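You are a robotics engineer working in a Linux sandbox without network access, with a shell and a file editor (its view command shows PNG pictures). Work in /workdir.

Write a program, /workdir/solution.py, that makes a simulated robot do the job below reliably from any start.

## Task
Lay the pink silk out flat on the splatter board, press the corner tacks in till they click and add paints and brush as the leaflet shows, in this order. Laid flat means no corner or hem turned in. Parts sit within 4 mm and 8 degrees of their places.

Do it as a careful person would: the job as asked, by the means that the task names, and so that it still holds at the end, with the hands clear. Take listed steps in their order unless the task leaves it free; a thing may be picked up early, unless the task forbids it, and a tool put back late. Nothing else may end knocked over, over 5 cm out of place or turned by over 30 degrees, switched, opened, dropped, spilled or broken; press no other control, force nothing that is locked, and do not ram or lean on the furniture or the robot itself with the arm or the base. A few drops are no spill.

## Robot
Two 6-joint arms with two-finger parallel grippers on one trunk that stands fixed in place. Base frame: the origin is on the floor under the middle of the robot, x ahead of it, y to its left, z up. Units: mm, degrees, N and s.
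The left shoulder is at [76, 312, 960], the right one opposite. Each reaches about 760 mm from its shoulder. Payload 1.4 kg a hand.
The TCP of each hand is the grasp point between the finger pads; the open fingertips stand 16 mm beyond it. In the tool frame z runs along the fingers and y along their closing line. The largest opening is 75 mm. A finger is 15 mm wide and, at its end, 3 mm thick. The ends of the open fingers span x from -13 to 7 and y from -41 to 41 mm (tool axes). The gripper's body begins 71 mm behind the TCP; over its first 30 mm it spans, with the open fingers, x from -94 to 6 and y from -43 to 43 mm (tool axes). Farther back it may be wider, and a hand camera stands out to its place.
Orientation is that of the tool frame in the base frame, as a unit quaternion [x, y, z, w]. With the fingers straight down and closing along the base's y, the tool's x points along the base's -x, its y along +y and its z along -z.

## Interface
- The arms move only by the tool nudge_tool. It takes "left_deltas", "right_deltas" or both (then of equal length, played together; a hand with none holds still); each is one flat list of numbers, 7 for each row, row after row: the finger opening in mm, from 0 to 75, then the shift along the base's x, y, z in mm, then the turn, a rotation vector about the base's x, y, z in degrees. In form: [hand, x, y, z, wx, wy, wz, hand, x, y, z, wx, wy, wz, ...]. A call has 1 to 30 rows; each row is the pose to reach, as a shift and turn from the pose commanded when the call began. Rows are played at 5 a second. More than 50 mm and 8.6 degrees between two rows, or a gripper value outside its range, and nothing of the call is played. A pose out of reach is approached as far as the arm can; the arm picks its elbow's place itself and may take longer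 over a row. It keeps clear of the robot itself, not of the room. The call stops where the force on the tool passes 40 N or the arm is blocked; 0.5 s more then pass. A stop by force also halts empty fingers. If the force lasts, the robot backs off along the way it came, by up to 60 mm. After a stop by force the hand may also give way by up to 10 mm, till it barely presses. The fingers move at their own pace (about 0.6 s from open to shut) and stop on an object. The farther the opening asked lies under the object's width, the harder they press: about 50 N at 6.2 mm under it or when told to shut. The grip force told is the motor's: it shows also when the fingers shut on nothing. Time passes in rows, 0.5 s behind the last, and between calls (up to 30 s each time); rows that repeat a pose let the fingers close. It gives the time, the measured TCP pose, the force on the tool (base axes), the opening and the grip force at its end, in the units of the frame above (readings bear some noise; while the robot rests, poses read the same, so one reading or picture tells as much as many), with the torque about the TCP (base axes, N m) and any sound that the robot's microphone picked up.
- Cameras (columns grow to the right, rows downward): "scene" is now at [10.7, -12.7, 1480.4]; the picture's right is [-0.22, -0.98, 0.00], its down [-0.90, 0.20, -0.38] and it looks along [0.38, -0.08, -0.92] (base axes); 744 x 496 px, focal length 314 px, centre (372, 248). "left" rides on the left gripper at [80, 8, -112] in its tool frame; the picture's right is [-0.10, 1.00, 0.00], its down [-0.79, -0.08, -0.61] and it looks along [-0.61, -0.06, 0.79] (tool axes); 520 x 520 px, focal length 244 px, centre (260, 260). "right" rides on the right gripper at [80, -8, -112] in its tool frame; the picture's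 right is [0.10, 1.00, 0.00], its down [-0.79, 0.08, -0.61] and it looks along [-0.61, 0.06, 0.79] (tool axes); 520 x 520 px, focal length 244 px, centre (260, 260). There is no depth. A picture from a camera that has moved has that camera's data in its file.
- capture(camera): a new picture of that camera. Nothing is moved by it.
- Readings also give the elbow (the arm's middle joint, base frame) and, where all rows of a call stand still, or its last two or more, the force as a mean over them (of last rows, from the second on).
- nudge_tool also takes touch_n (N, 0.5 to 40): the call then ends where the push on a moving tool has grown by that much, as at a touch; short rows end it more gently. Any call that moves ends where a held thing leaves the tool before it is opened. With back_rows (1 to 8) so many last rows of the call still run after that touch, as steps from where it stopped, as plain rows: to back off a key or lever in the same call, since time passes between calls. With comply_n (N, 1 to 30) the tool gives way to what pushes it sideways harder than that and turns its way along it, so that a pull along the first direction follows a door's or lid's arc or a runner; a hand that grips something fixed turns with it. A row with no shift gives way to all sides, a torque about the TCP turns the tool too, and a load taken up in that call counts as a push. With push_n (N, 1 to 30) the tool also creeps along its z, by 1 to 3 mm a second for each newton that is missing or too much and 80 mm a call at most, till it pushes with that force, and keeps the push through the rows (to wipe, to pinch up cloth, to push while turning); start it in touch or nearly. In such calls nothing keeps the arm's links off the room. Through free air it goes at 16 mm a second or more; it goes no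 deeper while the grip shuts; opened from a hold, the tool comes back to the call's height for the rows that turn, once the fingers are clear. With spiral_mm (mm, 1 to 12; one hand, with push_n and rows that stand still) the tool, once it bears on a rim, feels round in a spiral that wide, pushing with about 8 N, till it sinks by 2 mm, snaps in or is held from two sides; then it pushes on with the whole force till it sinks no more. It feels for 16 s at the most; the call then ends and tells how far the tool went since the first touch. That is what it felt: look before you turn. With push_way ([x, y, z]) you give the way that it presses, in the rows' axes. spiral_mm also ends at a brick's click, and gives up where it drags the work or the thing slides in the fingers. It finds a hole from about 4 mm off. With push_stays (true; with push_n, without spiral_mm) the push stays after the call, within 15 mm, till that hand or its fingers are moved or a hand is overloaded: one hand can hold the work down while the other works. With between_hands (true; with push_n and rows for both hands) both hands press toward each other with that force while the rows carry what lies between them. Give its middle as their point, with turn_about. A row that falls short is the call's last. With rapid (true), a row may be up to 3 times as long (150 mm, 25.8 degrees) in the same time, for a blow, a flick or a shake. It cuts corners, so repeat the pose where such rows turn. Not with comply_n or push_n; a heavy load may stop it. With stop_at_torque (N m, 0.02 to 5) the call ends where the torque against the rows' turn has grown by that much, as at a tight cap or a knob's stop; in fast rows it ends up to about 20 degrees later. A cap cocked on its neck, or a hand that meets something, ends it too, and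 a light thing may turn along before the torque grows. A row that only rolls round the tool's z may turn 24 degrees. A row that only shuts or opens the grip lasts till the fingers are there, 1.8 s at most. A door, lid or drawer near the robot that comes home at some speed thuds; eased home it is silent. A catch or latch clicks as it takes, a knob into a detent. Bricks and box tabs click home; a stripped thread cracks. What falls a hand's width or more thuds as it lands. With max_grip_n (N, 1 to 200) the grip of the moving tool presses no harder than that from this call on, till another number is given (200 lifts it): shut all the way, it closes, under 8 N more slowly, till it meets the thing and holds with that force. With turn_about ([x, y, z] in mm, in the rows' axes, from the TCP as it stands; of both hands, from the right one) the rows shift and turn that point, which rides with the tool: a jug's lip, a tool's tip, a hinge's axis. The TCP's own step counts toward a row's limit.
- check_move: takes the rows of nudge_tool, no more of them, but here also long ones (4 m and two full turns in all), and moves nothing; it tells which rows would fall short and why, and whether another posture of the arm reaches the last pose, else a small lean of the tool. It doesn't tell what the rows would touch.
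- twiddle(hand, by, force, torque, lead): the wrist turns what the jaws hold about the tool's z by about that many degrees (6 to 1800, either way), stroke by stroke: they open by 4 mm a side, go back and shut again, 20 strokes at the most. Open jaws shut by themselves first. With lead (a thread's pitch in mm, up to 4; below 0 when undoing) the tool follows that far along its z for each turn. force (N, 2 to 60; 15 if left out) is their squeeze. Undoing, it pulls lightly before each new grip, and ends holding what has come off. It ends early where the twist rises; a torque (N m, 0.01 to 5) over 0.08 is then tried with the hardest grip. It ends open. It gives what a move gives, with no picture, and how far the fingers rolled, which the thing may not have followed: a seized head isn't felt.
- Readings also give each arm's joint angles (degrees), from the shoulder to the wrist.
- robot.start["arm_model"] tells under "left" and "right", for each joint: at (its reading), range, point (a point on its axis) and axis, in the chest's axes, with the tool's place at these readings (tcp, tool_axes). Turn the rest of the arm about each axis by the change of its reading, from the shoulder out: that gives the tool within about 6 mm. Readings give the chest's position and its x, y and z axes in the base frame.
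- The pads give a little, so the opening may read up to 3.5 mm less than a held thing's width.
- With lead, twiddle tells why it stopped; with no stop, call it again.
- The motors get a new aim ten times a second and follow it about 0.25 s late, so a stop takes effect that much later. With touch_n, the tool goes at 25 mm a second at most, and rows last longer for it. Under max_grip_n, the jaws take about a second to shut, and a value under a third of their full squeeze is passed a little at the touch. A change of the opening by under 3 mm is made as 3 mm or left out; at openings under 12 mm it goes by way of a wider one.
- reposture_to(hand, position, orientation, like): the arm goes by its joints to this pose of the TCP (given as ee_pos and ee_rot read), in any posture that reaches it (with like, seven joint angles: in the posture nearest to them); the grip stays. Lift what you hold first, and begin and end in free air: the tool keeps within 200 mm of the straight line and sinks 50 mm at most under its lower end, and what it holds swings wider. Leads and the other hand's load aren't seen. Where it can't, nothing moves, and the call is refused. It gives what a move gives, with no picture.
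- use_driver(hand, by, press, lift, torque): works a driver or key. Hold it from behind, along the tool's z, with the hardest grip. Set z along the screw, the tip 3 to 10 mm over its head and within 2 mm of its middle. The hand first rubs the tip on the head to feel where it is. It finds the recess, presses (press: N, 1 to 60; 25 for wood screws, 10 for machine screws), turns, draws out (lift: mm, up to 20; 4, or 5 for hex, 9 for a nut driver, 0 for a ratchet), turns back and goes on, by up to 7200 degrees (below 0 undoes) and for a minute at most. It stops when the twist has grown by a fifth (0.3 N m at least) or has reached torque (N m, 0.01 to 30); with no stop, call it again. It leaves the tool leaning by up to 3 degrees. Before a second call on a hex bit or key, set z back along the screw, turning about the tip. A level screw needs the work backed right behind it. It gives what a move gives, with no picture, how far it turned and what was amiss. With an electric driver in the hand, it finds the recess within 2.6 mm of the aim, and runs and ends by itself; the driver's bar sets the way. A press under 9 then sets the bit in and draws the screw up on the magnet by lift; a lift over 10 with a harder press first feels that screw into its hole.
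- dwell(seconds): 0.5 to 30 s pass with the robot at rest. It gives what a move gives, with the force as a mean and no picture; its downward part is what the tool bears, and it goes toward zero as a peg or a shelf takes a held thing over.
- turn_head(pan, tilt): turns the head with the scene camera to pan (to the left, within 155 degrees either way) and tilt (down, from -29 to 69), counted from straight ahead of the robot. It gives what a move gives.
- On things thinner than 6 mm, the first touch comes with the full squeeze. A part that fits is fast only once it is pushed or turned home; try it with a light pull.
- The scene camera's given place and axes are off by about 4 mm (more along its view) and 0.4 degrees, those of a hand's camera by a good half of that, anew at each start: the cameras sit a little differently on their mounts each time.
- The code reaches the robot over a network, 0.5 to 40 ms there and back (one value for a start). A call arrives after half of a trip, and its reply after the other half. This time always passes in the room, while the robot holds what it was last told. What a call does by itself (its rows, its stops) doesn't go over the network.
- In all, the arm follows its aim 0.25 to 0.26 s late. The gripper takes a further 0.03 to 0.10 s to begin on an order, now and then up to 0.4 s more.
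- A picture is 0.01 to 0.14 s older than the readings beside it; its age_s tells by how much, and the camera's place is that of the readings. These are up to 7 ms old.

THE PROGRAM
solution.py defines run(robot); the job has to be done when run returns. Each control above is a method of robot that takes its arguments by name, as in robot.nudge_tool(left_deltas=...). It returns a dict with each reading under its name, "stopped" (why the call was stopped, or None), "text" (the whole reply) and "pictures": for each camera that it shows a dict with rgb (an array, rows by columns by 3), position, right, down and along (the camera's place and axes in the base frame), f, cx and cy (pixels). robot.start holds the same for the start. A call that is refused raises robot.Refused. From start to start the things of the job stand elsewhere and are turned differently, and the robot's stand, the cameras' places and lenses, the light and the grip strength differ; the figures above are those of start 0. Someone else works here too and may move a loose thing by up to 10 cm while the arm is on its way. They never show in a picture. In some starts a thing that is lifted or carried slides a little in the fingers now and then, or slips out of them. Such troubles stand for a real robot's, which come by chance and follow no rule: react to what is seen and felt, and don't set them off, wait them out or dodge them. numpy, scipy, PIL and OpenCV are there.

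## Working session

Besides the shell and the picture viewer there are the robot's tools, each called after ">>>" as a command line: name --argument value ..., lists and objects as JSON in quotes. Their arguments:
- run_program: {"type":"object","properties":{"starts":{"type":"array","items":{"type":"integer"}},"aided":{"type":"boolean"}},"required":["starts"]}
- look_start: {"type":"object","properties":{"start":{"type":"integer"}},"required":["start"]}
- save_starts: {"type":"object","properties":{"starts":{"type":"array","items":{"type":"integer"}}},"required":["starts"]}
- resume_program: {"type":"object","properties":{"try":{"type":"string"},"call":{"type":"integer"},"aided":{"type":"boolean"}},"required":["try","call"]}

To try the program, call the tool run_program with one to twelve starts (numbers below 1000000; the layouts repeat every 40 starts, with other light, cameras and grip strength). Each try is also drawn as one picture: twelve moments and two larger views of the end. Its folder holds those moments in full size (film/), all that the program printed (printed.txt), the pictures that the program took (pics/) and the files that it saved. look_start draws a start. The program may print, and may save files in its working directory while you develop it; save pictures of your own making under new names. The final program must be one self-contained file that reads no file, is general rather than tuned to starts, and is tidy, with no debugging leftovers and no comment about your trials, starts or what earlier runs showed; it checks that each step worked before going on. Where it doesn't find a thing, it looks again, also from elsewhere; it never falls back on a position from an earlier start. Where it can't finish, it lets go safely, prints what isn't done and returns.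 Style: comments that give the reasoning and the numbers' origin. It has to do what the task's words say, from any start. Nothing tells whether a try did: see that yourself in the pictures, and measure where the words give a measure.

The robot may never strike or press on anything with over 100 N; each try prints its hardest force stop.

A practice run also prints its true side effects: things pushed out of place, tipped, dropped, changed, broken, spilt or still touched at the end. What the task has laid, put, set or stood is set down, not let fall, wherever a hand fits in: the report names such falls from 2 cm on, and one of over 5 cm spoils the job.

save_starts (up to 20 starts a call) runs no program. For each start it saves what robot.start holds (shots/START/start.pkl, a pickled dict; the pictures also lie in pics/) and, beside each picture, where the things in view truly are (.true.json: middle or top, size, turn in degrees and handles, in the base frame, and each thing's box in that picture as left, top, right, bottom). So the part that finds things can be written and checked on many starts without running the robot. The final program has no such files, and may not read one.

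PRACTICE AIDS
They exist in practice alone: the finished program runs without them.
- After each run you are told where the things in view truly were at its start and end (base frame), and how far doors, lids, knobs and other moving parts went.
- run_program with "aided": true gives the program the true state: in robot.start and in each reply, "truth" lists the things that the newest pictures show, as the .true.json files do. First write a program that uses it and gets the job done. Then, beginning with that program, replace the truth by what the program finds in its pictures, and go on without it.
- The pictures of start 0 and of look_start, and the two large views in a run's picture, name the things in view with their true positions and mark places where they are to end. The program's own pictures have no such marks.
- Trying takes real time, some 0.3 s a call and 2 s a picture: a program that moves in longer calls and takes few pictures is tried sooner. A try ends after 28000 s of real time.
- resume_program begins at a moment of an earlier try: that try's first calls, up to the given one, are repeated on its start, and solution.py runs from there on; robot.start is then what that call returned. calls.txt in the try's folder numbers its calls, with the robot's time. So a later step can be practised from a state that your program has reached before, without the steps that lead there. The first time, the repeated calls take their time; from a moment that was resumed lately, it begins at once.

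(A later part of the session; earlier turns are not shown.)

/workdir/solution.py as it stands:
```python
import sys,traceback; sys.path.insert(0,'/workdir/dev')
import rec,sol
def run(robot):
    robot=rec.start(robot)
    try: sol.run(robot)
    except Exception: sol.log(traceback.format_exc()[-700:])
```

```bash
cd /workdir && cp dev/solution_043.py solution.py && wc -l solution.py && ls runs | grep 044 && dev/o '044_start515' 200 | head -150
```

```text
2142 solution.py
044_start404
044_start408
044_start414
044_start422
044_start487
044_start492
044_start515
044_start518
== 044_start515
[32 58s] silk lack [152. 119.] T[[-11 -239 -20] [2 -369 -20] [-107 -401 -20] [-103 -188 -18]] 0.43 top35
[39 70s] pinch [-87.9 -215.3 -20. ] 57.64 1.8
[53 93s] silk lack [7. -1.] T[[139 59 0] [79 -178 -11] [-159 -113 0] [-92 118 2]] 0.99 top10
[63 109s] slid left [111.1 43. ] [-16.5 60.9]
[68 117s] silk lack [-2. -1.3] short [-3.5 1.1 -1.3 -2.9 2.1 1.4 5.1 -1.9] miss 5.0 T[[119 126 0] [120 -121 0] [-128 -120 0] [-127 123 5]] 1.0 top5
[80 133s] slid left [96.5 102.7] [5.1 -1.9]
[85 141s] silk lack [-2. -1.3] short [-3.6 1.1 -1.2 -2.9 2.1 1.2 4.1 -0.9] miss 5.0 T[[121 125 0] [120 -122 0] [-128 -120 0] [-127 123 5]] 1.0 top5
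[95 156s] slid left [97. 102.2] [7. -1.5]
[100 164s] silk lack [-1.5 -2.1] short [-2.4 2.8 0.6 -4.6 2.3 1.1 1. -0.7] miss 5.0 T[[124 125 0] [121 -122 0] [-127 -118 0] [-124 126 6]] 1.0 top6
[108 176s] slid right [-103.8 -97.2] [2.4 -2.8]
[113 184s] silk lack [-1.8 -1.9] short [-0.1 1.8 0.3 -4.5 1.9 0.8 0.9 -1.1] miss 5.0 T[[124 125 0] [121 -122 0] [-125 -120 0] [-124 125 7]] 1.0 top7
[123 197s] slid right [99.2 -99.8] [1.9 -0.8]
[128 204s] silk lack [-1.8 -2.6] short [0.1 1.9 0.4 -4.8 1.9 0.6 0.9 -0.9] miss 5.0 T[[124 125 0] [121 -123 0] [-125 -120 0] [-124 125 7]] 1.0 top7
[136 215s] slid right [99.6 -100.3] [3.3 -0.9]
[141 222s] silk lack [-1.9 -1.5] short [0.4 1.2 1.4 -3. -0.8 0.8 0.7 -0.8] miss 4.0 T[[124 125 0] [124 -123 0] [-124 -120 0] [-124 124 7]] 1.0 top7
[150 236s] slid right [-99.7 102.5] [-1.4 -3. ]
[155 245s] silk lack [-1.9 -1.5] short [0.4 1.6 0.4 -2.2 -0.9 0.7 0.8 -0.8] miss 3.0 T[[124 125 0] [124 -123 0] [-124 -120 0] [-124 123 7]] 1.0 top7
[165 258s] slid right [-101.4 -99.5] [-0.3 -2.9]
[170 266s] silk lack [-2.9 -1.4] short [0.8 -3.1 -1.7 1.6 -1.3 0.6 2.6 0.4] miss 4.0 T[[122 125 0] [125 -122 0] [-123 -126 0] [-126 120 8]] 1.0 top8
[181 281s] slid left [98.9 101.2] [6.2 -0.7]
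[186 289s] silk lack [-2.6 -2. ] short [2.2 1.3 2.9 -2.1 -2.7 0.7 -1.7 -0.5] miss 4.0 T[[126 125 0] [126 -123 0] [-122 -122 0] [-122 124 7]] 1.0 top7
[196 304s] slid right [-97.9 102.3] [-3.1 -3.6]
[201 313s] silk lack [-2.6 -2.6] short [2. 1.6 2.3 -2.3 -2.6 0.8 -1.4 -0.4] miss 4.0 T[[126 125 0] [126 -123 0] [-122 -122 0] [-122 124 7]] 1.0 top7
[210 326s] slid right [-99.5 -100.4] [-2.4 -0.7]
[215 334s] silk lack [-2.8 -2.2] short [-0.3 0.2 1.3 -0.6 -0. -2.7 0.2 2. ] miss 3.0 T[[124 122 0] [123 -125 0] [-125 -123 0] [-123 124 7]] 1.0 top7
[227 349s] slid left [101.5 99.7] [2.6 0.6]
[232 357s] silk lack [-2.8 -2.2] short [-0.3 0.2 1.3 -0.6 -0. -2.7 -0.1 2.2] miss 3.0 T[[125 123 0] [123 -125 0] [-125 -123 0] [-123 124 7]] 1.0 top7
[245 372s] slid left [101.7 99.5] [2.3 2.3]
[250 380s] silk lack [-2. -2.2] short [-0.3 0.2 1.3 -0.7 -0.1 -2.7 -0. 2.3] miss 3.0 T[[124 122 0] [123 -125 0] [-125 -123 0] [-123 124 7]] 1.0 top7
[260 394s] slid left [101. 99.1] [2.3 3.9]
[265 402s] silk lack [-2.2 -1.3] short [0.5 0.8 1.5 -0.7 -0.5 -2.1 -0.6 1. ] miss 3.0 T[[125 123 0] [123 -125 0] [-125 -122 0] [-123 124 7]] 1.0 top7
[265 402s] snap 
[276 416s] found <tack [-18.1 260.8 -0.4] tilt 0@136 q0.86 err [-0.1 -0.2 0.6] t0>
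[276 416s] found <tack [-15.1 404.1 0.4] tilt 1@-87 q0.83 err [-0.1 -0.9 1.4] t0>
[276 416s] found <tack [-91.8 468.9 0. ] tilt 1@-62 q0.83 err [0.2 -0.1 1. ] t0>
[276 416s] found <tack [-166.3 244.1 -3.2] tilt 43@168 q0.81 err [-0.3 0.1 -1.2] t44>
[276 416s] found <brush [83.1 454.2 -4.5] tilt 90@-5 q0.96 err [1.1 -1.8 1.5] t90>
[276 416s] found <yellow pot [111.3 311.2 -1.1] tilt 0@-112 q0.86 err [0.3 -0.8 -1.1] t0>
[276 416s] found <blue pot [172.6 398.2 0.9] tilt 0@-86 q0.82 err [-1.4 -0.8 0.9] t0>
[276 416s] found <red pot [24.1 335.6 -0.7] tilt 1@-117 q0.87 err [-0.9 -0.4 -0.7] t0>
[278 424s] silk lack [-2.2 -1.5] short [0.5 0.9 1.5 -0.8 -0.5 -2.2 -0.5 0.9] miss 3.0 T[[125 123 0] [123 -125 0] [-125 -122 0] [-123 124 7]] 1.0 top7
[282 441s] examined 2 <tack [-18.1 260.8 -0.5] tilt 1@175 q0.78 err [-0.1 -0.2 0.5] t0> [0. -0. -0.1]
[282 441s] plan 3.35 right 35.0 [131. -95. 9.] [0. 0. 1.]
[289 456s] before pick <tack [-18.2 260.9 -0.3] tilt 1@-111 q0.88 err [-0.2 -0.1 0.7] t0> [-0.3 0.4 0.2]
[294 459s] before pick <tack [-18.3 260.5 -0.2] tilt 1@-101 q0.89 err [-0.3 -0.5 0.8] t0> [-0.2 -0.3 0.1]
[297 462s] gripped 15.4 [0.4 -0.4 -1. ] <tack [-18.3 260.5 -0.2] tilt 1@-101 q0.86 err [-0.3 -0.5 -0.2] t0>
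[305 474s] held <tack [132.1 -97.6 61.5] tilt 1@-61 q0.87 err [0.1 0.4 -0.5] t1> 15.4 2
[308 476s] held <tack [130.3 -95.9 33.8] tilt 0@144 q0.88 err [-0.7 0.1 -0.2] t1> 15.4 2
[319 486s] down [-0. 0.2 0.2] [0.4 -0.7 3.8] <tack [130.9 -94.8 9.2] tilt 0@70 q0.00 err [-0.1 0.2 0.2] t0>
 [321] None heard: snap
[321 488s] pressed 12 [-3.3 -1.6 14.4] True <tack [129.6 -95.7 6.8] tilt 1@49 q0.00 err [-1.4 -0.7 -1.2] t1>
[327 492s] seated <tack [131.2 -94.7 7.4] tilt 1@-139 q0.94 err [0.2 0.3 -0.6] t0>
[332 511s] examined 2 <tack [-15. 404.3 0.5] tilt 1@-125 q0.98 err [0. -0.7 1.5] t0> [0.1 0.3 0.1]
[332 511s] plan 4.07 left 0.0 [-131. -95. 9.] [0. 0. 1.]
[336 516s] before pick <tack [-14.9 404. 0.5] tilt 1@-142 q0.90 err [0.1 -1. 1.5] t0> [0.2 -0.2 0. ]
[341 519s] before pick <tack [-14.3 404.3 0.6] tilt 1@-158 q0.83 err [0.7 -0.7 1.6] t0> [0.7 0.2 0.1]
[344 522s] gripped 15.5 [0.5 0.8 -1. ] <tack [-14.3 404.3 0.6] tilt 1@-158 q0.83 err [0.7 -0.7 0.6] t0>
[352 535s] held <tack [-128.4 -98.7 65.4] tilt 1@80 q0.91 err [-0.4 0.3 0.4] t1> 15.5 2
[355 537s] held <tack [-131.5 -91.9 30.4] tilt 1@-59 q0.95 err [-0.5 -0.9 0.4] t1> 15.5 2
[361 543s] down [0. 0.2 -0.4] [0.2 -2.3 5.1] <tack [-131. -94.8 8.6] tilt 0@-30 q0.00 err [-0. 0.2 -0.4] t1>
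 [364] None left hand out of reach, approached as far as the arm can: row 1 (row 1: the arm would meet the robot's body; short by 7.0 mm and 1.0 degrees)
[364 546s] pressed 15 [-0.8 1.6 11.8] False <tack [-131.5 -94.1 6.1] tilt 0@-87 q0.00 err [-0.5 0.9 -2.9] t1>
 [365] None left hand out of reach, approached as far as the arm can: row 1 (row 1: the arm would meet the robot's body; short by 4.0 mm and 1.0 degrees)
 [366] stopped in row 1 (left hand): the force on the tool passed its limit at 40 N (the readings are from after the stop); the commanded pose is now the measured one heard: snap|stopped in row 1 (lef
[370 550s] seated <tack [-131.3 -95. 7.7] tilt 1@-163 q0.99 err [-0.3 0. -0.3] t0>
[375 570s] examined 2 <tack [-91.7 468.3 -0.6] tilt 1@-43 q0.84 err [0.3 -0.7 0.4] t0> [0.1 -0.6 -0.7]
[375 570s] plan 3.09 left 10.0 [131. 95. 9.] [0. 0. 1.]
[378 573s] before pick <tack [-91.7 468.3 -0.6] tilt 1@-43 q0.00 err [54.3 40.3 3.4] t35> [0. 0. 0.]
[378 573s] TROUBLE the tack is no longer where it was
[405 612s] seated <tack [130.6 -95.1 7.9] tilt 1@-153 q0.92 err [-0.4 -0.1 -0.1] t0>
[405 612s] seated <tack [-130.9 -95.1 7.5] tilt 0@-57 q0.82 err [0.1 -0.1 -0.5] t0>
[409 622s] seated <tack [131. 95. 9.] tilt 0@0 q0.00 err [0. 190. 1.] t0>
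[409 622s] seated <tack [131. 95. 9.] tilt 0@0 q0.00 err [0. 190. 1.] t0>
[409 622s] seat checked tack 2 False
[409 622s] found <tack [-145. 427.2 -3.8] tilt 34@38 q0.90 err [1. 0.2 0.2] t35>
[409 622s] found <tack [-166.4 244.2 -3.2] tilt 43@168 q0.78 err [-0.4 0.2 -1.2] t44>
[409 622s] found <brush [83. 454.5 -4.6] tilt 90@-5 q0.91 err [1. -1.5 1.4] t90>
[409 622s] found <yellow pot [111.5 311.7 -0. ] tilt 2@-54 q0.89 err [0.5 -0.3 -0. ] t0>
[409 622s] found <blue pot [173.7 398.7 -0.1] tilt 0@-22 q0.88 err [-0.3 -0.3 -0.1] t0>
[409 622s] found <red pot [24.6 335.1 0.2] tilt 1@103 q0.80 err [-0.4 -0.9 0.2] t0>
[411 636s] silk lack [-2.2 -0.8] short [0.4 0.8 1.4 -0.7 -0. -2.1 -0.7 0.9] miss 3.0 T[[125 123 0] [123 -125 0] [-125 -122 0] [-123 124 7]] 1.0 top7
[415 650s] examined 2 <tack [-147.5 427.9 -7.7] tilt 34@39 q0.98 err [-1.5 0.9 -3.7] t35> [-2.5 0.7 -3.9]
[415 650s] plan 4.2 left 15.0 [131. 95. 9.] [0. 0. 1.]
[419 655s] before pick <tack [-144.9 426.8 -7.5] tilt 34@38 q1.00 err [1.1 -0.2 -3.5] t35> [2.5 -1. 0.3]
[424 658s] before pick <tack [-145.3 426.5 -7.1] tilt 34@38 q0.99 err [0.7 -0.5 -3.1] t35> [-0.4 -0.3 0.4]
[430 664s] gripped 15.2 [-4.2 -2.4 0.1] <tack [-145.3 426.5 -7.1] tilt 34@38 q0.90 err [-0.3 -0.5 -3.1] t35>
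[438 676s] held <tack [128.9 91.5 72. ] tilt 1@104 q0.79 err [0.9 -0.5 -1. ] t1> 15.2 2
[441 678s] held <tack [128.7 96.5 29.6] tilt 1@24 q0.80 err [-0.3 -0.5 -0.4] t2> 15.2 2
[450 687s] down [-0.4 -0.1 -0.5] [-2.4 2.2 0.8] <tack [130.5 94.9 8.5] tilt 0@-10 q0.00 err [-0.5 -0.1 -0.5] t2>
 [453] None heard: snap
[453 690s] pressed 15 [-0.3 1.2 13.9] True <tack [129.9 94.9 4.8] tilt 0@-36 q0.00 err [-1.1 -0.1 -3.2] t2>
[459 695s] seated <tack [130.7 95.2 7.7] tilt 0@164 q0.99 err [-0.3 0.2 -0.3] t0>
[464 705s] examined 2 <tack [-166.2 243.9 -2.6] tilt 43@168 q0.76 err [-0.2 -0.1 -0.6] t44> [0.2 -0.2 0.6]
[464 705s] plan 225.12 right -45.0 [72. -228. -4.] [-0.6 0. 0.8]
[481 731s] gripped 22.6 [-3.6 -3.8 0.8] <tack [-166.2 243.9 -2.6] tilt 43@168 q0.78 err [9.8 6.9 -2.6] t69>
[481 731s] TROUBLE the tack is not properly in the fingers
 [484] None heard: thud
[508 773s] seated <tack [130.8 -95. 7.7] tilt 1@157 q0.98 err [-0.2 0. -0.3] t0>
[508 773s] seated <tack [-131.2 -94.9 8.8] tilt 1@117 q0.79 err [-0.2 0.1 0.8] t0>
[508 773s] seated <tack [130.9 95. 7.6] tilt 1@-149 q0.99 err [-0.1 0. -0.4] t0>
[512 780s] seated <tack [-131. 95. 9.] tilt 0@0 q0.00 err [0. 190. 1.] t0>
[512 780s] seated <tack [-131. 95. 9.] tilt 0@0 q0.00 err [0. 190. 1.] t0>
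[512 780s] seat checked tack 2 False
[512 780s] found <brush [83.4 455.1 -5.1] tilt 90@-5 q0.99 err [1.4 -0.9 0.9] t90>
[512 780s] found <yellow pot [111. 311.8 0.1] tilt 1@-151 q0.91 err [0. -0.2 0.1] t0>
[512 780s] found <blue pot [173.4 398.9 -0.1] tilt 0@-142 q0.85 err [-0.6 -0.1 -0.1] t0>
[512 780s] found <red pot [24.6 335.6 -0.5] tilt 1@-100 q0.81 err [-0.4 -0.4 -0.5] t0>
[514 790s] silk lack [-0.9 -0.6] short [0.4 0.7 1.4 -0.9 0. -2.1 -0.5 1.1] miss 3.0 T[[125 123 0] [123 -125 0] [-125 -122 0] [-123 124 7]] 1.0 top7
[518 798s] examined 2 None None
[518 798s] TROUBLE the tack is no longer where it was
[544 836s] seated <tack [130.9 -94.8 7.7] tilt 1@176 q0.98 err [-0.1 0.2 -0.3] t0>
[544 836s] seated <tack [-131. -94.9 7.4] tilt 1@51 q0.91 err [-0. 0.1 -0.6] t0>
[544 836s] seated <tack [130.9 94.9 7.7] tilt 0@-154 q0.99 err [-0.1 -0.1 -0.3] t0>
[548 844s] seated <tack [-131. 95. 9.] tilt 0@0 q0.00 err [0. 190. 1.] t0>
[548 844s] seated <tack [-131. 95. 9.] tilt 0@0 q0.00 err [0. 190. 1.] t0>
[548 844s] seat checked tack 2 False
[548 844s] found <brush [83.3 454.5 -4.8] tilt 90@-5 q0.97 err [1.3 -1.5 1.2] t90>
[548 844s] found <yellow pot [111.2 311.7 -0.8] tilt 1@-102 q0.88 err [0.2 -0.3 -0.8] t0>
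[548 844s] found <black pot [-232.3 489.1 -2. ] tilt 90@-135 q0.50 err [-62.3 16.1 -2. ] t0>
[548 844s] found <blue pot [173.2 398.6 0.1] tilt 0@-88 q0.89 err [-0.8 -0.4 0.1] t0>
[548 844s] found <red pot [24.3 335.6 -0.4] tilt 1@-123 q0.90 err [-0.7 -0.4 -0.4] t0>
[550 856s] silk lack [-1.4 -0.8] short [0.4 0.7 1.4 -0.9 -0. -1.9 -0.6 0.9] miss 3.0 T[[125 123 0] [123 -125 0] [-125 -122 0] [-123 124 7]] 1.0 top7
[554 863s] examined 2 None None
[554 863s] TROUBLE the tack is no longer where it was
[581 903s] seated <tack [130.6 -95. 7.9] tilt 1@-155 q0.94 err [-0.4 -0. -0.1] t0>
[581 903s] seated <tack [-131. -95.1 7.4] tilt 0@-126 q0.81 err [0. -0.1 -0.6] t0>
[581 903s] seated <tack [130.9 95. 7.7] tilt 1@-129 q0.97 err [-0.1 0. -0.3] t0>
[586 915s] seated <tack [-131. 95. 9.] tilt 0@0 q0.00 err [0. 190. 1.] t0>
[586 915s] seated <tack [-131. 95. 9.] tilt 0@0 q0.00 err [0. 190. 1.] t0>
[586 915s] seat checked tack 2 False
[586 915s] found <brush [83.4 454.4 -4.7] tilt 90@-5 q0.96 err [1.4 -1.6 1.3] t90>
[586 915s] found <yellow pot [111.4 311.5 0.2] tilt 0@-129 q0.91 err [0.4 -0.5 0.2] t0>
[586 915s] found <blue pot [173.4 398.4 0.5] tilt 0@-178 q0.91 err [-0.6 -0.6 0.5] t0>
[586 915s] found <red pot [24.6 334.9 0.4] tilt 1@91 q0.84 err [-0.4 -1.1 0.4] t0>
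[588 927s] silk lack [-0.9 -0.8] short [0.4 0.7 1.4 -1. 0. -2. -0.5 0.9] miss 3.0 T[[125 123 0] [123 -125 0] [-125 -122 0] [-123 124 7]] 1.0 top7
[592 934s] examined 2 None None
[592 934s] TROUBLE the tack is no longer where it was
[618 972s] seated <tack [130.9 -94.8 7.8] tilt 1@127 q0.99 err [-0.1 0.2 -0.2] t0>
[618 972s] seated <tack [-131.2 -94.9 8.8] tilt 1@141 q0.81 err [-0.2 0.1 0.8] t0>
[618 972s] seated <tack [130.7 95.1 7.7] tilt 1@-144 q1.00 err [-0.3 0.1 -0.3] t0>
[622 979s] seated <tack [-131. 95. 9.] tilt 0@0 q0.00 err [0. 190. 1.] t0>
[622 979s] seated <tack [-131. 95. 9.] tilt 0@0 q0.00 err [0. 190. 1.] t0>
[622 979s] seat checked tack 2 False
[622 979s] found <brush [84. 455. -5.1] tilt 90@-5 q0.98 err [2. -1. 0.9] t90>
[622 979s] found <yellow pot [111. 311.7 0.1] tilt 1@-143 q0.89 err [0. -0.3 0.1] t0>
[622 979s] found <blue pot [173.3 399. -0.1] tilt 0@-142 q0.86 err [-0.7 0. -0.1] t0>
[622 979s] found <red pot [24.7 335.5 -0.5] tilt 1@-103 q0.81 err [-0.3 -0.5 -0.5] t0>
[624 990s] silk lack [-1.5 -0.8] short [0.4 0.7 1.4 -0.9 -0. -2. -0.5 0.9] miss 3.0 T[[125 123 0] [123 -125 0] [-125 -122 0] [-123 124 7]] 1.0 top7
[628 997s] examined 2 None None
```

```bash
cd /workdir && cmp solution.py dev/solution_043.py && echo same && ls runs/044_start515 && dev/o '044_start515' 200 | tail -40
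```

```text
same
calls.txt
film
film.png
out.txt
pics
printed.txt
replies.pkl
snap265.pkl
solution.py
views.pkl
[691 1102s] seated <tack [-131. -95.1 7.3] tilt 0@-46 q0.81 err [0. -0.1 -0.7] t0>
[691 1102s] seated <tack [131. 95. 7.8] tilt 1@-116 q0.96 err [-0. 0. -0.2] t0>
[695 1112s] seated <tack [-131. 95. 9.] tilt 0@0 q0.00 err [0. 190. 1.] t0>
[695 1112s] seated <tack [-131. 95. 9.] tilt 0@0 q0.00 err [0. 190. 1.] t0>
[695 1112s] seat checked tack 2 False
[695 1112s] found <brush [83.2 455.2 -5.3] tilt 90@-5 q0.88 err [1.2 -0.8 0.7] t90>
[695 1112s] found <yellow pot [111.5 311.6 0.1] tilt 1@-80 q0.88 err [0.5 -0.4 0.1] t0>
[695 1112s] found <blue pot [174.3 399.2 -0.5] tilt 0@131 q0.88 err [0.3 0.2 -0.5] t0>
[695 1112s] found <red pot [25. 335.1 -0.1] tilt 2@100 q0.85 err [-0. -0.9 -0.1] t0>
[697 1124s] silk lack [-1.5 -0.8] short [0.4 0.8 1.4 -0.9 0. -2.2 -0.5 1. ] miss 3.0 T[[125 123 0] [123 -125 0] [-125 -122 0] [-123 124 7]] 1.0 top7
[701 1132s] examined 2 None None
[701 1132s] TROUBLE the tack is no longer where it was
[727 1169s] seated <tack [130.8 -94.9 7.8] tilt 1@141 q0.99 err [-0.2 0.1 -0.2] t0>
[727 1169s] seated <tack [-131.2 -94.9 8.8] tilt 1@127 q0.77 err [-0.2 0.1 0.8] t0>
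[727 1169s] seated <tack [130.9 95. 7.7] tilt 1@-130 q0.99 err [-0.1 0. -0.3] t0>
[731 1176s] seated <tack [-131. 95. 9.] tilt 0@0 q0.00 err [0. 190. 1.] t0>
[731 1176s] seated <tack [-131. 95. 9.] tilt 0@0 q0.00 err [0. 190. 1.] t0>
[731 1176s] seat checked tack 2 False
[731 1176s] found <brush [84.1 455.1 -5.2] tilt 90@-5 q0.99 err [2.1 -0.9 0.8] t90>
[731 1176s] found <yellow pot [111. 311.7 0.1] tilt 1@-146 q0.89 err [0. -0.3 0.1] t0>
[731 1176s] found <blue pot [173.3 398.9 0.1] tilt 0@178 q0.86 err [-0.7 -0.1 0.1] t0>
[731 1176s] found <red pot [24.6 335.5 -0.4] tilt 1@-106 q0.80 err [-0.4 -0.5 -0.4] t0>
[733 1186s] silk lack [-2. -0.8] short [0.5 0.8 1.5 -0.9 0.1 -2.4 -0.5 0.9] miss 3.0 T[[125 123 0] [123 -125 0] [-125 -122 0] [-123 124 7]] 1.0 top7
[737 1194s] examined 2 None None
[737 1194s] TROUBLE the tack is no longer where it was
[763 1231s] seated <tack [130.9 -94.8 7.6] tilt 0@125 q0.99 err [-0.1 0.2 -0.4] t0>
[763 1231s] seated <tack [-131. -94.9 7.3] tilt 1@124 q0.92 err [-0. 0.1 -0.7] t0>
[763 1231s] seated <tack [130.9 95. 7.7] tilt 1@170 q0.98 err [-0.1 -0. -0.3] t0>
[767 1240s] seated <tack [-131. 95. 9.] tilt 0@0 q0.00 err [0. 190. 1.] t0>
[767 1240s] seated <tack [-131. 95. 9.] tilt 0@0 q0.00 err [0. 190. 1.] t0>
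[767 1240s] seat checked tack 2 False
[767 1240s] found <brush [83.4 454.9 -5.1] tilt 90@-5 q0.94 err [1.4 -1.1 0.9] t90>
[767 1240s] found <yellow pot [111.2 311.9 -0.4] tilt 1@-110 q0.81 err [0.2 -0.1 -0.4] t0>
[767 1240s] found <black pot [-230.5 487.7 -2.2] tilt 90@-136 q0.56 err [-60.5 14.7 -2.2] t0>
[767 1240s] found <blue pot [173.1 398.8 0.3] tilt 0@150 q0.91 err [-0.9 -0.2 0.3] t0>
[767 1240s] found <red pot [24.7 335.6 -0.4] tilt 1@-140 q0.80 err [-0.3 -0.4 -0.4] t0>
[769 1252s] silk lack [-1.4 -0.8] short [0.4 0.7 1.4 -0.8 -0.1 -2. -0.6 1. ] miss 3.0 T[[125 123 0] [123 -125 0] [-125 -122 0] [-123 124 7]] 1.0 top7
[773 1259s] examined 2 None None
[773 1259s] TROUBLE the tack is no longer where it was
Stopped, as the tack is no longer where it was. Not done: tack, red pot, blue pot, black pot, yellow pot, brush.
```

```bash
cd /workdir && cat dev/src/70_assembly.py
```

```text
# ------------------------------------------------- tacks, paints and brush

# Places that between them show the table beside the wooden strip, and others for the rest of the work area.
SURVEY = ((-130, 290), (-120, 450), (30, 450), (180, 370), (40, 300))
WIDER_SURVEY = ((-100, 140), (80, 120), (80, -90), (-80, -90))
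# Newtons on a tack, step by step, so that it gets no more than it needs. Push fits take up to about 25,
# and the joints' friction swallows up to 10 more.
PRESSES = (8, 12, 15, 18, 21, 24, 27, 30, 33, 36)
# Newtons on the tack block and on a tack that is wedged in it. Half of the first would tip the block.
HOLD_DOWN, PULL = 24.0, 8.0
# Twice round a circle of 1 mm radius, from its middle and back there.
STIRRING = heading(np.arange(0, 721, 45)) * np.minimum(np.hanning(17) * 3, 1)[:, None]
# A part that has slid in the fingers may read this much off its width, as a tack's neck is thinner than its head.
SLID = 7.0
# So many goes at one seat are enough to try both hands and several grasps.
ROUNDS = 8
# Within each step of the leaflet, the far seats come first, so that no hand has to reach over what is done.
GOALS = ([Part(TACK, "teal", HOLES[k] - SEAT_DEPTH[TACK] * UP) for k in ((1, -1), (-1, -1), (1, 1), (-1, 1))] +
         [Part(POT, colour, well - SEAT_DEPTH[POT] * UP) for colour, well in reversed(WELLS.items())] +
         [Part(BRUSH, "white", HOLDER - SEAT_DEPTH[BRUSH] * UP)])


def without_ring(goal, view):
    """A pot's ring has its colour and might pass for its outline."""
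    view = copy(view)
    view.free = view.free.copy()
    if goal.shape is POT:
        view.hide(WELLS[goal.colour] + RING * heading(np.arange(0, 360, 15)), 1)
    return view


def is_seated(goal, views):
    """Whether the views show the part in its seat, within the task's 4 mm and 8 degrees."""
    # From straight above, nothing of a pot shows outside its ring; with the ring in sight, the fit has to be better.
    for least, shown in ((PLAIN, [without_ring(goal, view) for view in views]), (0.6, views)):
        seen = goal.fit(shown, 3, 4, (5, 3, 2))
        log("seated", seen)
        if seen.quality > least and norm(seen.centre - goal.centre) < 4 and angle_between(seen.axis, UP) < 8:
            return True
    return False


class Assembly:
    """Finding the small parts and putting them in their seats."""

    def __init__(self, robot):
        self.robot, self.room = robot, robot.room
        self.surveys = 0
        self.taken = None  # the part that was last picked up, as it lay, and the axes of the hand that took it

    def survey(self):
        """Look over the table and note all loose parts. Later surveys look from other sides, and on the board too."""
        robot, room = self.robot, self.room
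        twist = (0, 30, -30)[self.surveys % 3]
        for arm in robot.arms:
            robot.park(arm)
        views = [robot.overview()]
        for aim in WIDER_SURVEY if self.surveys else ():
            views += robot.look_at(robot.right, vec(*aim, 0), 280, twist, 10, twist)
        robot.park(robot.right)
        for aim in SURVEY:
            views += robot.look_at(robot.left, vec(*aim, TABLE), 260, twist, 5, twist)
        room.chart(views)
        known = room.loose + room.placed
        for goal in room.placed + self.missing()[:1] if self.surveys else ():
            if goal not in room.placed or not is_seated(goal, views):
                views += self.check_seat(goal)
        self.surveys += 1
        kinds = [(TACK, "teal"), (BRUSH, "white")] + [(POT, colour) for colour in WELLS]
        found = [part for shape, colour in kinds for part in self.loose_parts(views, shape, colour)]
        # What does not show at all may still be where it was, so the arms keep clear of that place.
        names = [part.name for part in found]
        room.loose = found + [copy(part) for part in known if part.name not in names and not self.is_placed(part)]
        for part in found:
            log("found", part)
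            if part.shape is BRUSH:
                room.note_rest(part)

    def close_views(self, part):
        """Views from two sides, by the nearer hand."""
        robot = self.robot
        arm = self.room.nearer(part)
        robot.park(self.room.other(arm))
        return [view for side in (-40, 40) for view in robot.look_at(arm, part.centre, 230, side, 10)]

    def check_seat(self, goal):
        """Settle from close by whether a seat has its part. Gives the views."""
        views, placed = self.close_views(goal), self.room.placed
        seated = is_seated(goal, views)
        if goal in placed and views and not seated:
            placed.remove(goal)
            self.room.loose.append(goal)
        # No picture tells whether a tack has clicked.
        elif goal not in placed and seated and goal.shape is not TACK:
            placed.append(goal)
        log("seat checked", goal.name, len(views), seated)
        return views

    def is_placed(self, part):
        # Seen from one side only, a seated tack may be put 30 mm off along the line of sight.
        return any(norm(part.centre - done.centre) < (36 if part.name == done.name else 25)
                   for done in self.room.placed)

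    def loose_parts(self, views, shape, colour):
        return [part for part in find_parts(views, shape, colour) if not self.is_placed(part)] if views else []

    def examine(self, part):
        """Look at a loose part closely and bring its place up to date."""
        views = self.close_views(part)
        seen = min(self.loose_parts(views, part.shape, part.colour), default=None,
                   key=lambda other: norm(other.centre - part.centre))
        log("examined", len(views), seen, seen and seen.centre - part.centre)
        others = [other for other in self.room.loose if other is not part and other.name == part.name]
        if not seen or any(norm(seen.centre - other.centre) < 30 for other in others):
            raise Trouble(f"the {part.name} is no longer where it was")
        if seen.shape is POT and seen.axis[2] < 0.25:
            seen = max(seen, seen.at(2 * seen.centre - seen.foot, -seen.axis), key=lambda pot: pot.seam(views))
        part.foot, part.axis = seen.foot, seen.axis

    def check_grip(self, arm, held, slack=SLID):
        # The pads give, so the opening reads about 1.5 mm under the part's width.
        if arm.width < 3 or abs(arm.width + 1.5 - held.girth) > slack:
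            raise Trouble(f"the {held.name} is not properly in the fingers")

    def pick(self, arm, part, held):
        robot, room = self.robot, self.room
        robot.park(room.other(arm))
        p, R = self.pose_for(arm, held, part)
        arm.opening = held.girth + GAPE
        robot.travel(arm, arm.joints(p + HOVER * away(R), R))
        # Two looks on the way down: the part may have been moved, and the last millimetre counts.
        for height, within in ((HOVER, 3), (22, 1)):
            arm.settle(p + height * away(R), R, within)
            view = robot.look(arm)
            for other in room.loose + room.placed:
                if norm(other.centre - view.p) < norm(part.centre - view.p) - 20:
                    view.hide(np.vstack(other.pieces), 3)
            if view.sees(np.vstack(part.pieces)).mean() < 0.2:
                continue  # a pot or the robot's plate is in the way; the grip will tell
            seen = part.fit([view], (8, 8, 1), 2 if part.shape is TACK else (0.5, 0.5, 2))
            log("before pick", seen, seen.foot - part.foot)
            if seen.quality < PLAIN - 0.1:  # so close and aslant, glints take more of the silhouette
                raise Trouble(f"the {part.name} is no longer where it was")
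            # One picture tells the way to a part well, but a pixel of its width is 3 mm of its distance.
            ray = unit(seen.centre - view.p)
            farther = ray @ (seen.centre - part.centre)
            part.foot, part.axis = seen.foot + ray * (np.clip(farther, -2, 2) - farther), seen.axis
            p, R = nearest_hold(held, part, R)
        arm.move(p, R, step=8)
        arm.settle(p, R, 1)
        if part.stuck:
            # It comes free with a jerk, which a hard grip would pass on to the arm.
            arm.grip(0, most=3)
            raise Trouble(f"the {part.name} is stuck in the table")
        wedged = room.is_wedged(part) and self.hold_block(room.other(arm), part)
        arm.grip(0)
        log("gripped", arm.width, arm.pose()[0] - p, part)
        self.check_grip(arm, held, 4.0)
        room.loose.remove(part)
        arm.held, self.taken = part.seen_from(*arm.pose()), (part, R)
        if wedged:
            self.work_loose(arm)
        else:
            # Straight up until a pin is out of its hole, or the brush out of its notches.
            arm.move(p + 16 * UP, R, step=6)
        arm.move(p + HOVER * away(R), R, step=15)
        self.check_grip(arm, arm.held)

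    def hold_block(self, arm, part):
        """The light block would come up with a tack that sticks in it. True if this hand now holds it down."""
        (block,) = self.room.block
        spots = block.centre + grid(*[np.linspace(-0.75, 0.75, 7)] * 2, [1]) * block.half @ block.axes.T
        # Held between the tack and its own middle, the block does not tip.
        for spot in sorted(spots, key=lambda spot: norm(spot - (block.centre + part.foot) / 2)):
            cost, R = self.room.handiest(arm, [spot], alone=False)
            if cost < 5 * REGRIP:
                log("hold block", spot, cost, angle_between(R[:, 2], -UP), (part.foot - block.centre) @ block.axes)
                self.robot.press_on(arm, spot, R, 0, HOLD_DOWN)
                return True
        return False

    def work_loose(self, arm):
        """Stir the held tack under a pull till the block lets it go, and take the other hand off that."""
        robot, (p, R), rise = self.robot, arm.pose(), 0.0
        arm.touching = True
        # The head creeps in the fingers as the pin does in the wood, so after 18 mm it is gripped anew.
        for radius in np.minimum(np.linspace(2.5, 6, 45), 3.5):
            arm.push = PULL * UP
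            arm.follow(arm.joints(p + rise * UP + radius * STIRRING, R))
            rise = arm.pose()[0][2] - p[2]
            log("rise", rise, arm.force, arm.held.moved(*arm.pose()))
            if rise > 18:
                break
        robot.ease(arm)
        # Once the pin is out, the soft arm springs up by 25 mm or more.
        if rise < 25:
            self.release(arm)
        robot.lift(self.room.other(arm))
        robot.park(self.room.other(arm))
        arm.touching = False
        if not arm.held:
            raise Trouble("the tack sticks in its block")

    def pose_for(self, arm, held, place):
        cost, p, R = self.room.best_pose(arm, held, place, ignore=place, ask=True)
        if cost == np.inf:
            raise Trouble(f"the {arm.name} hand has no room to handle the {held.name}")
        return p, R

    def sight_held(self, arm, goal, watcher):
        """Measure how the part sits in the fingers. Its own hand's camera can't tell depth; the watcher's can."""
        self.check_grip(arm, arm.held)
        views = [without_ring(goal, self.robot.look(hand)) for hand in (arm, watcher) if hand]
        seen = arm.held.moved(*arm.pose()).fit_in_hand(views)
        log("held", seen, arm.width, len(views))
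        if seen.quality > PLAIN:
            arm.held = seen.seen_from(*arm.pose())

    def lower(self, arm, goal, depth):
        """Let the part down into a seat of this depth. False if it is held up on the way."""
        p, R = nearest_hold(arm.held, goal, arm.pose()[1])
        for height in (7, 3):
            arm.move(p + (depth + height) * UP, R, step=3)
        arm.settle(vec(*p[:2], arm.pose()[0][2] - 0.5), R, 1.5)
        arm.touching = True
        # The arm gives about 1 mm to the newton, so stages of 8 mm press on a rim only lightly.
        for height in np.linspace(depth, 0, int(depth / 8) + 2)[1:]:
            arm.push = -2 * UP
            arm.follow(arm.line(p + height * UP, R, step=3))  # a stop at the touch is no mishap
            for radius in (2, 3.5, 0):
                lag = arm.pose()[0][2] - p[2] - height
                if lag < 3:
                    break
                if not radius:
                    return False
                # Friction can hold it on the seat's bevel; stirring lets it slide in.
                log("stir", height, lag, arm.held.moved(*arm.pose()))
                arm.push = -4 * UP
                arm.follow(arm.joints(p + (height + lag - 3) * UP + radius * STIRRING, R))
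                arm.follow(arm.line(p + height * UP, R, step=3))
        log("down", arm.pose()[0] - p, arm.force, arm.held.moved(*arm.pose()))
        return True

    def place(self, arm, goal):
        """Carry the held part to a seat or stopover and set it down, still holding it. Gives the hand that watches."""
        robot, room = self.robot, self.room
        mouth = HOLDER[2] if norm((goal.foot - HOLDER)[:2]) < 5 else ground(goal.foot)
        depth = max(mouth - goal.foot[2], 0)
        above = goal.at(goal.foot + depth * UP, goal.axis)
        p, R = nearest_hold(arm.held, above, self.pose_for(arm, arm.held, goal)[1])
        robot.travel(arm, arm.joints(p + (HOVER - depth) * UP, R))
        self.check_grip(arm, arm.held)
        watcher = room.other(arm)
        if not robot.look_at(watcher, above.foot + 25 * UP, 240, 0, 45):
            watcher = None
        self.sight_held(arm, goal, watcher)
        for _ in range(4):
            p, R = nearest_hold(arm.held, above, R)
            arm.move(p + 12 * UP, R, step=10)
            arm.touching = False
            self.sight_held(arm, goal, watcher)
            p, R = nearest_hold(arm.held, above, R)
            arm.move(p + 5 * UP, R, step=4)
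            arm.settle(p + 2 * UP, R)
            if self.lower(arm, goal, depth):
                self.check_grip(arm, arm.held)
                return watcher
            arm.push = 0 * UP
        arm.move(p + 12 * UP, R, step=10)
        raise Trouble(f"the {goal.name} does not go into its seat")

    def press_home(self, arm, clicks):
        """Press the held tack, harder and harder, until more than so many clicks have been heard."""
        (x, y, _), R = arm.pose()
        for force in PRESSES:
            arm.push = -force * UP
            whole = arm.follow(np.tile(arm.joints(vec(x, y, arm.pose()[0][2] - 1), R), (3, 1)))
            if arm.link.clicks > clicks or not whole:
                break
        log("pressed", force, arm.force, arm.link.clicks > clicks, arm.held.moved(*arm.pose()))

    def release(self, arm):
        self.robot.ease(arm)
        p, R = arm.pose()
        arm.grip(arm.held.girth + GAPE)
        # The fingers slip off a standing brush sideways, and off anything else upward.
        out = -R[:, 2] if arm.held.shape is BRUSH else away(R)
        arm.held = None
        arm.move(p + 25 * out, R, step=10)
        arm.touching = False
        arm.move(p + HOVER * out, R)

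    def bring(self, goal):
        """One go at getting such a part into its seat, by way of stopovers if need be."""
        robot, room = self.robot, self.room
        parts = [part for part in room.loose if part.name == goal.name]
        if not parts:
            raise Trouble(f"no loose {goal.name} is to be seen")
        # One that lies on the seat has to be used, or it would be in the way.
        parts = [part for part in parts if norm(part.centre - goal.centre) < 45] or parts
        part = parts[0] if len(parts) == 1 else min(parts, key=lambda one: room.plan(one, goal)[0] - 10 * one.quality)
        for _ in range(4):
            self.examine(part)
            cost, arm, held, place = room.plan(part, goal)
            log("plan", cost, arm.name, atan2(-held.axis[0], -held.axis[2]), place.centre, place.axis)
            if cost == np.inf:
                break
            room.tried.append((arm, held, part.centre))
            self.pick(arm, part, held)
            clicks = robot.link.clicks
            watcher = self.place(arm, place)
            if place is goal and goal.shape is TACK:
                self.press_home(arm, clicks)
            self.release(arm)
            part = place.at(place.foot, place.axis)
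            room.loose.append(part)
            if place is goal:
                home = goal.shape is not TACK or robot.link.clicks > clicks
                if not home or not is_seated(goal, [robot.look(hand) for hand in (arm, watcher) if hand]):
                    raise Trouble(f"the {goal.name} is not home in its seat")
                room.loose.remove(part)
                return
        raise Trouble(f"no hand can take the {goal.name} to its place")

    def recover(self):
        """Put back what a hand still holds where it was taken, and get the hands clear."""
        robot = self.robot
        for arm in robot.arms:
            if arm.held and arm.width > 3:
                p, R = nearest_hold(arm.held, *self.taken)
                if norm(arm.pose()[0] - p) > HOVER + 5:
                    robot.lift(arm)
                    robot.park(self.room.other(arm))
                    robot.travel(arm, arm.joints(p + HOVER * away(R), R))
                arm.move(p + 16 * UP, R, step=15)
                arm.follow(arm.line(p + UP, R, step=4))
                self.release(arm)
            arm.held = None
        robot.withdraw()

    def missing(self):
        return [goal for goal in GOALS if goal not in self.room.placed]

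    def assemble(self, laying):
        """Seat the parts in turn. A last survey has to show that they and the silk are all still in place."""
        rounds, last = [], Trouble("a part does not stay in its seat")
        while rounds.count(len(self.missing())) < ROUNDS:
            rounds.append(len(self.missing()))
            try:
                self.recover()
                self.survey()
                laying.keep()
                if not self.missing():
                    return
                for goal in self.missing():
                    self.bring(goal)
                    self.room.placed.append(goal)
            except Trouble as trouble:
                log("TROUBLE", trouble)
                last = trouble
        self.recover()
        raise last
```

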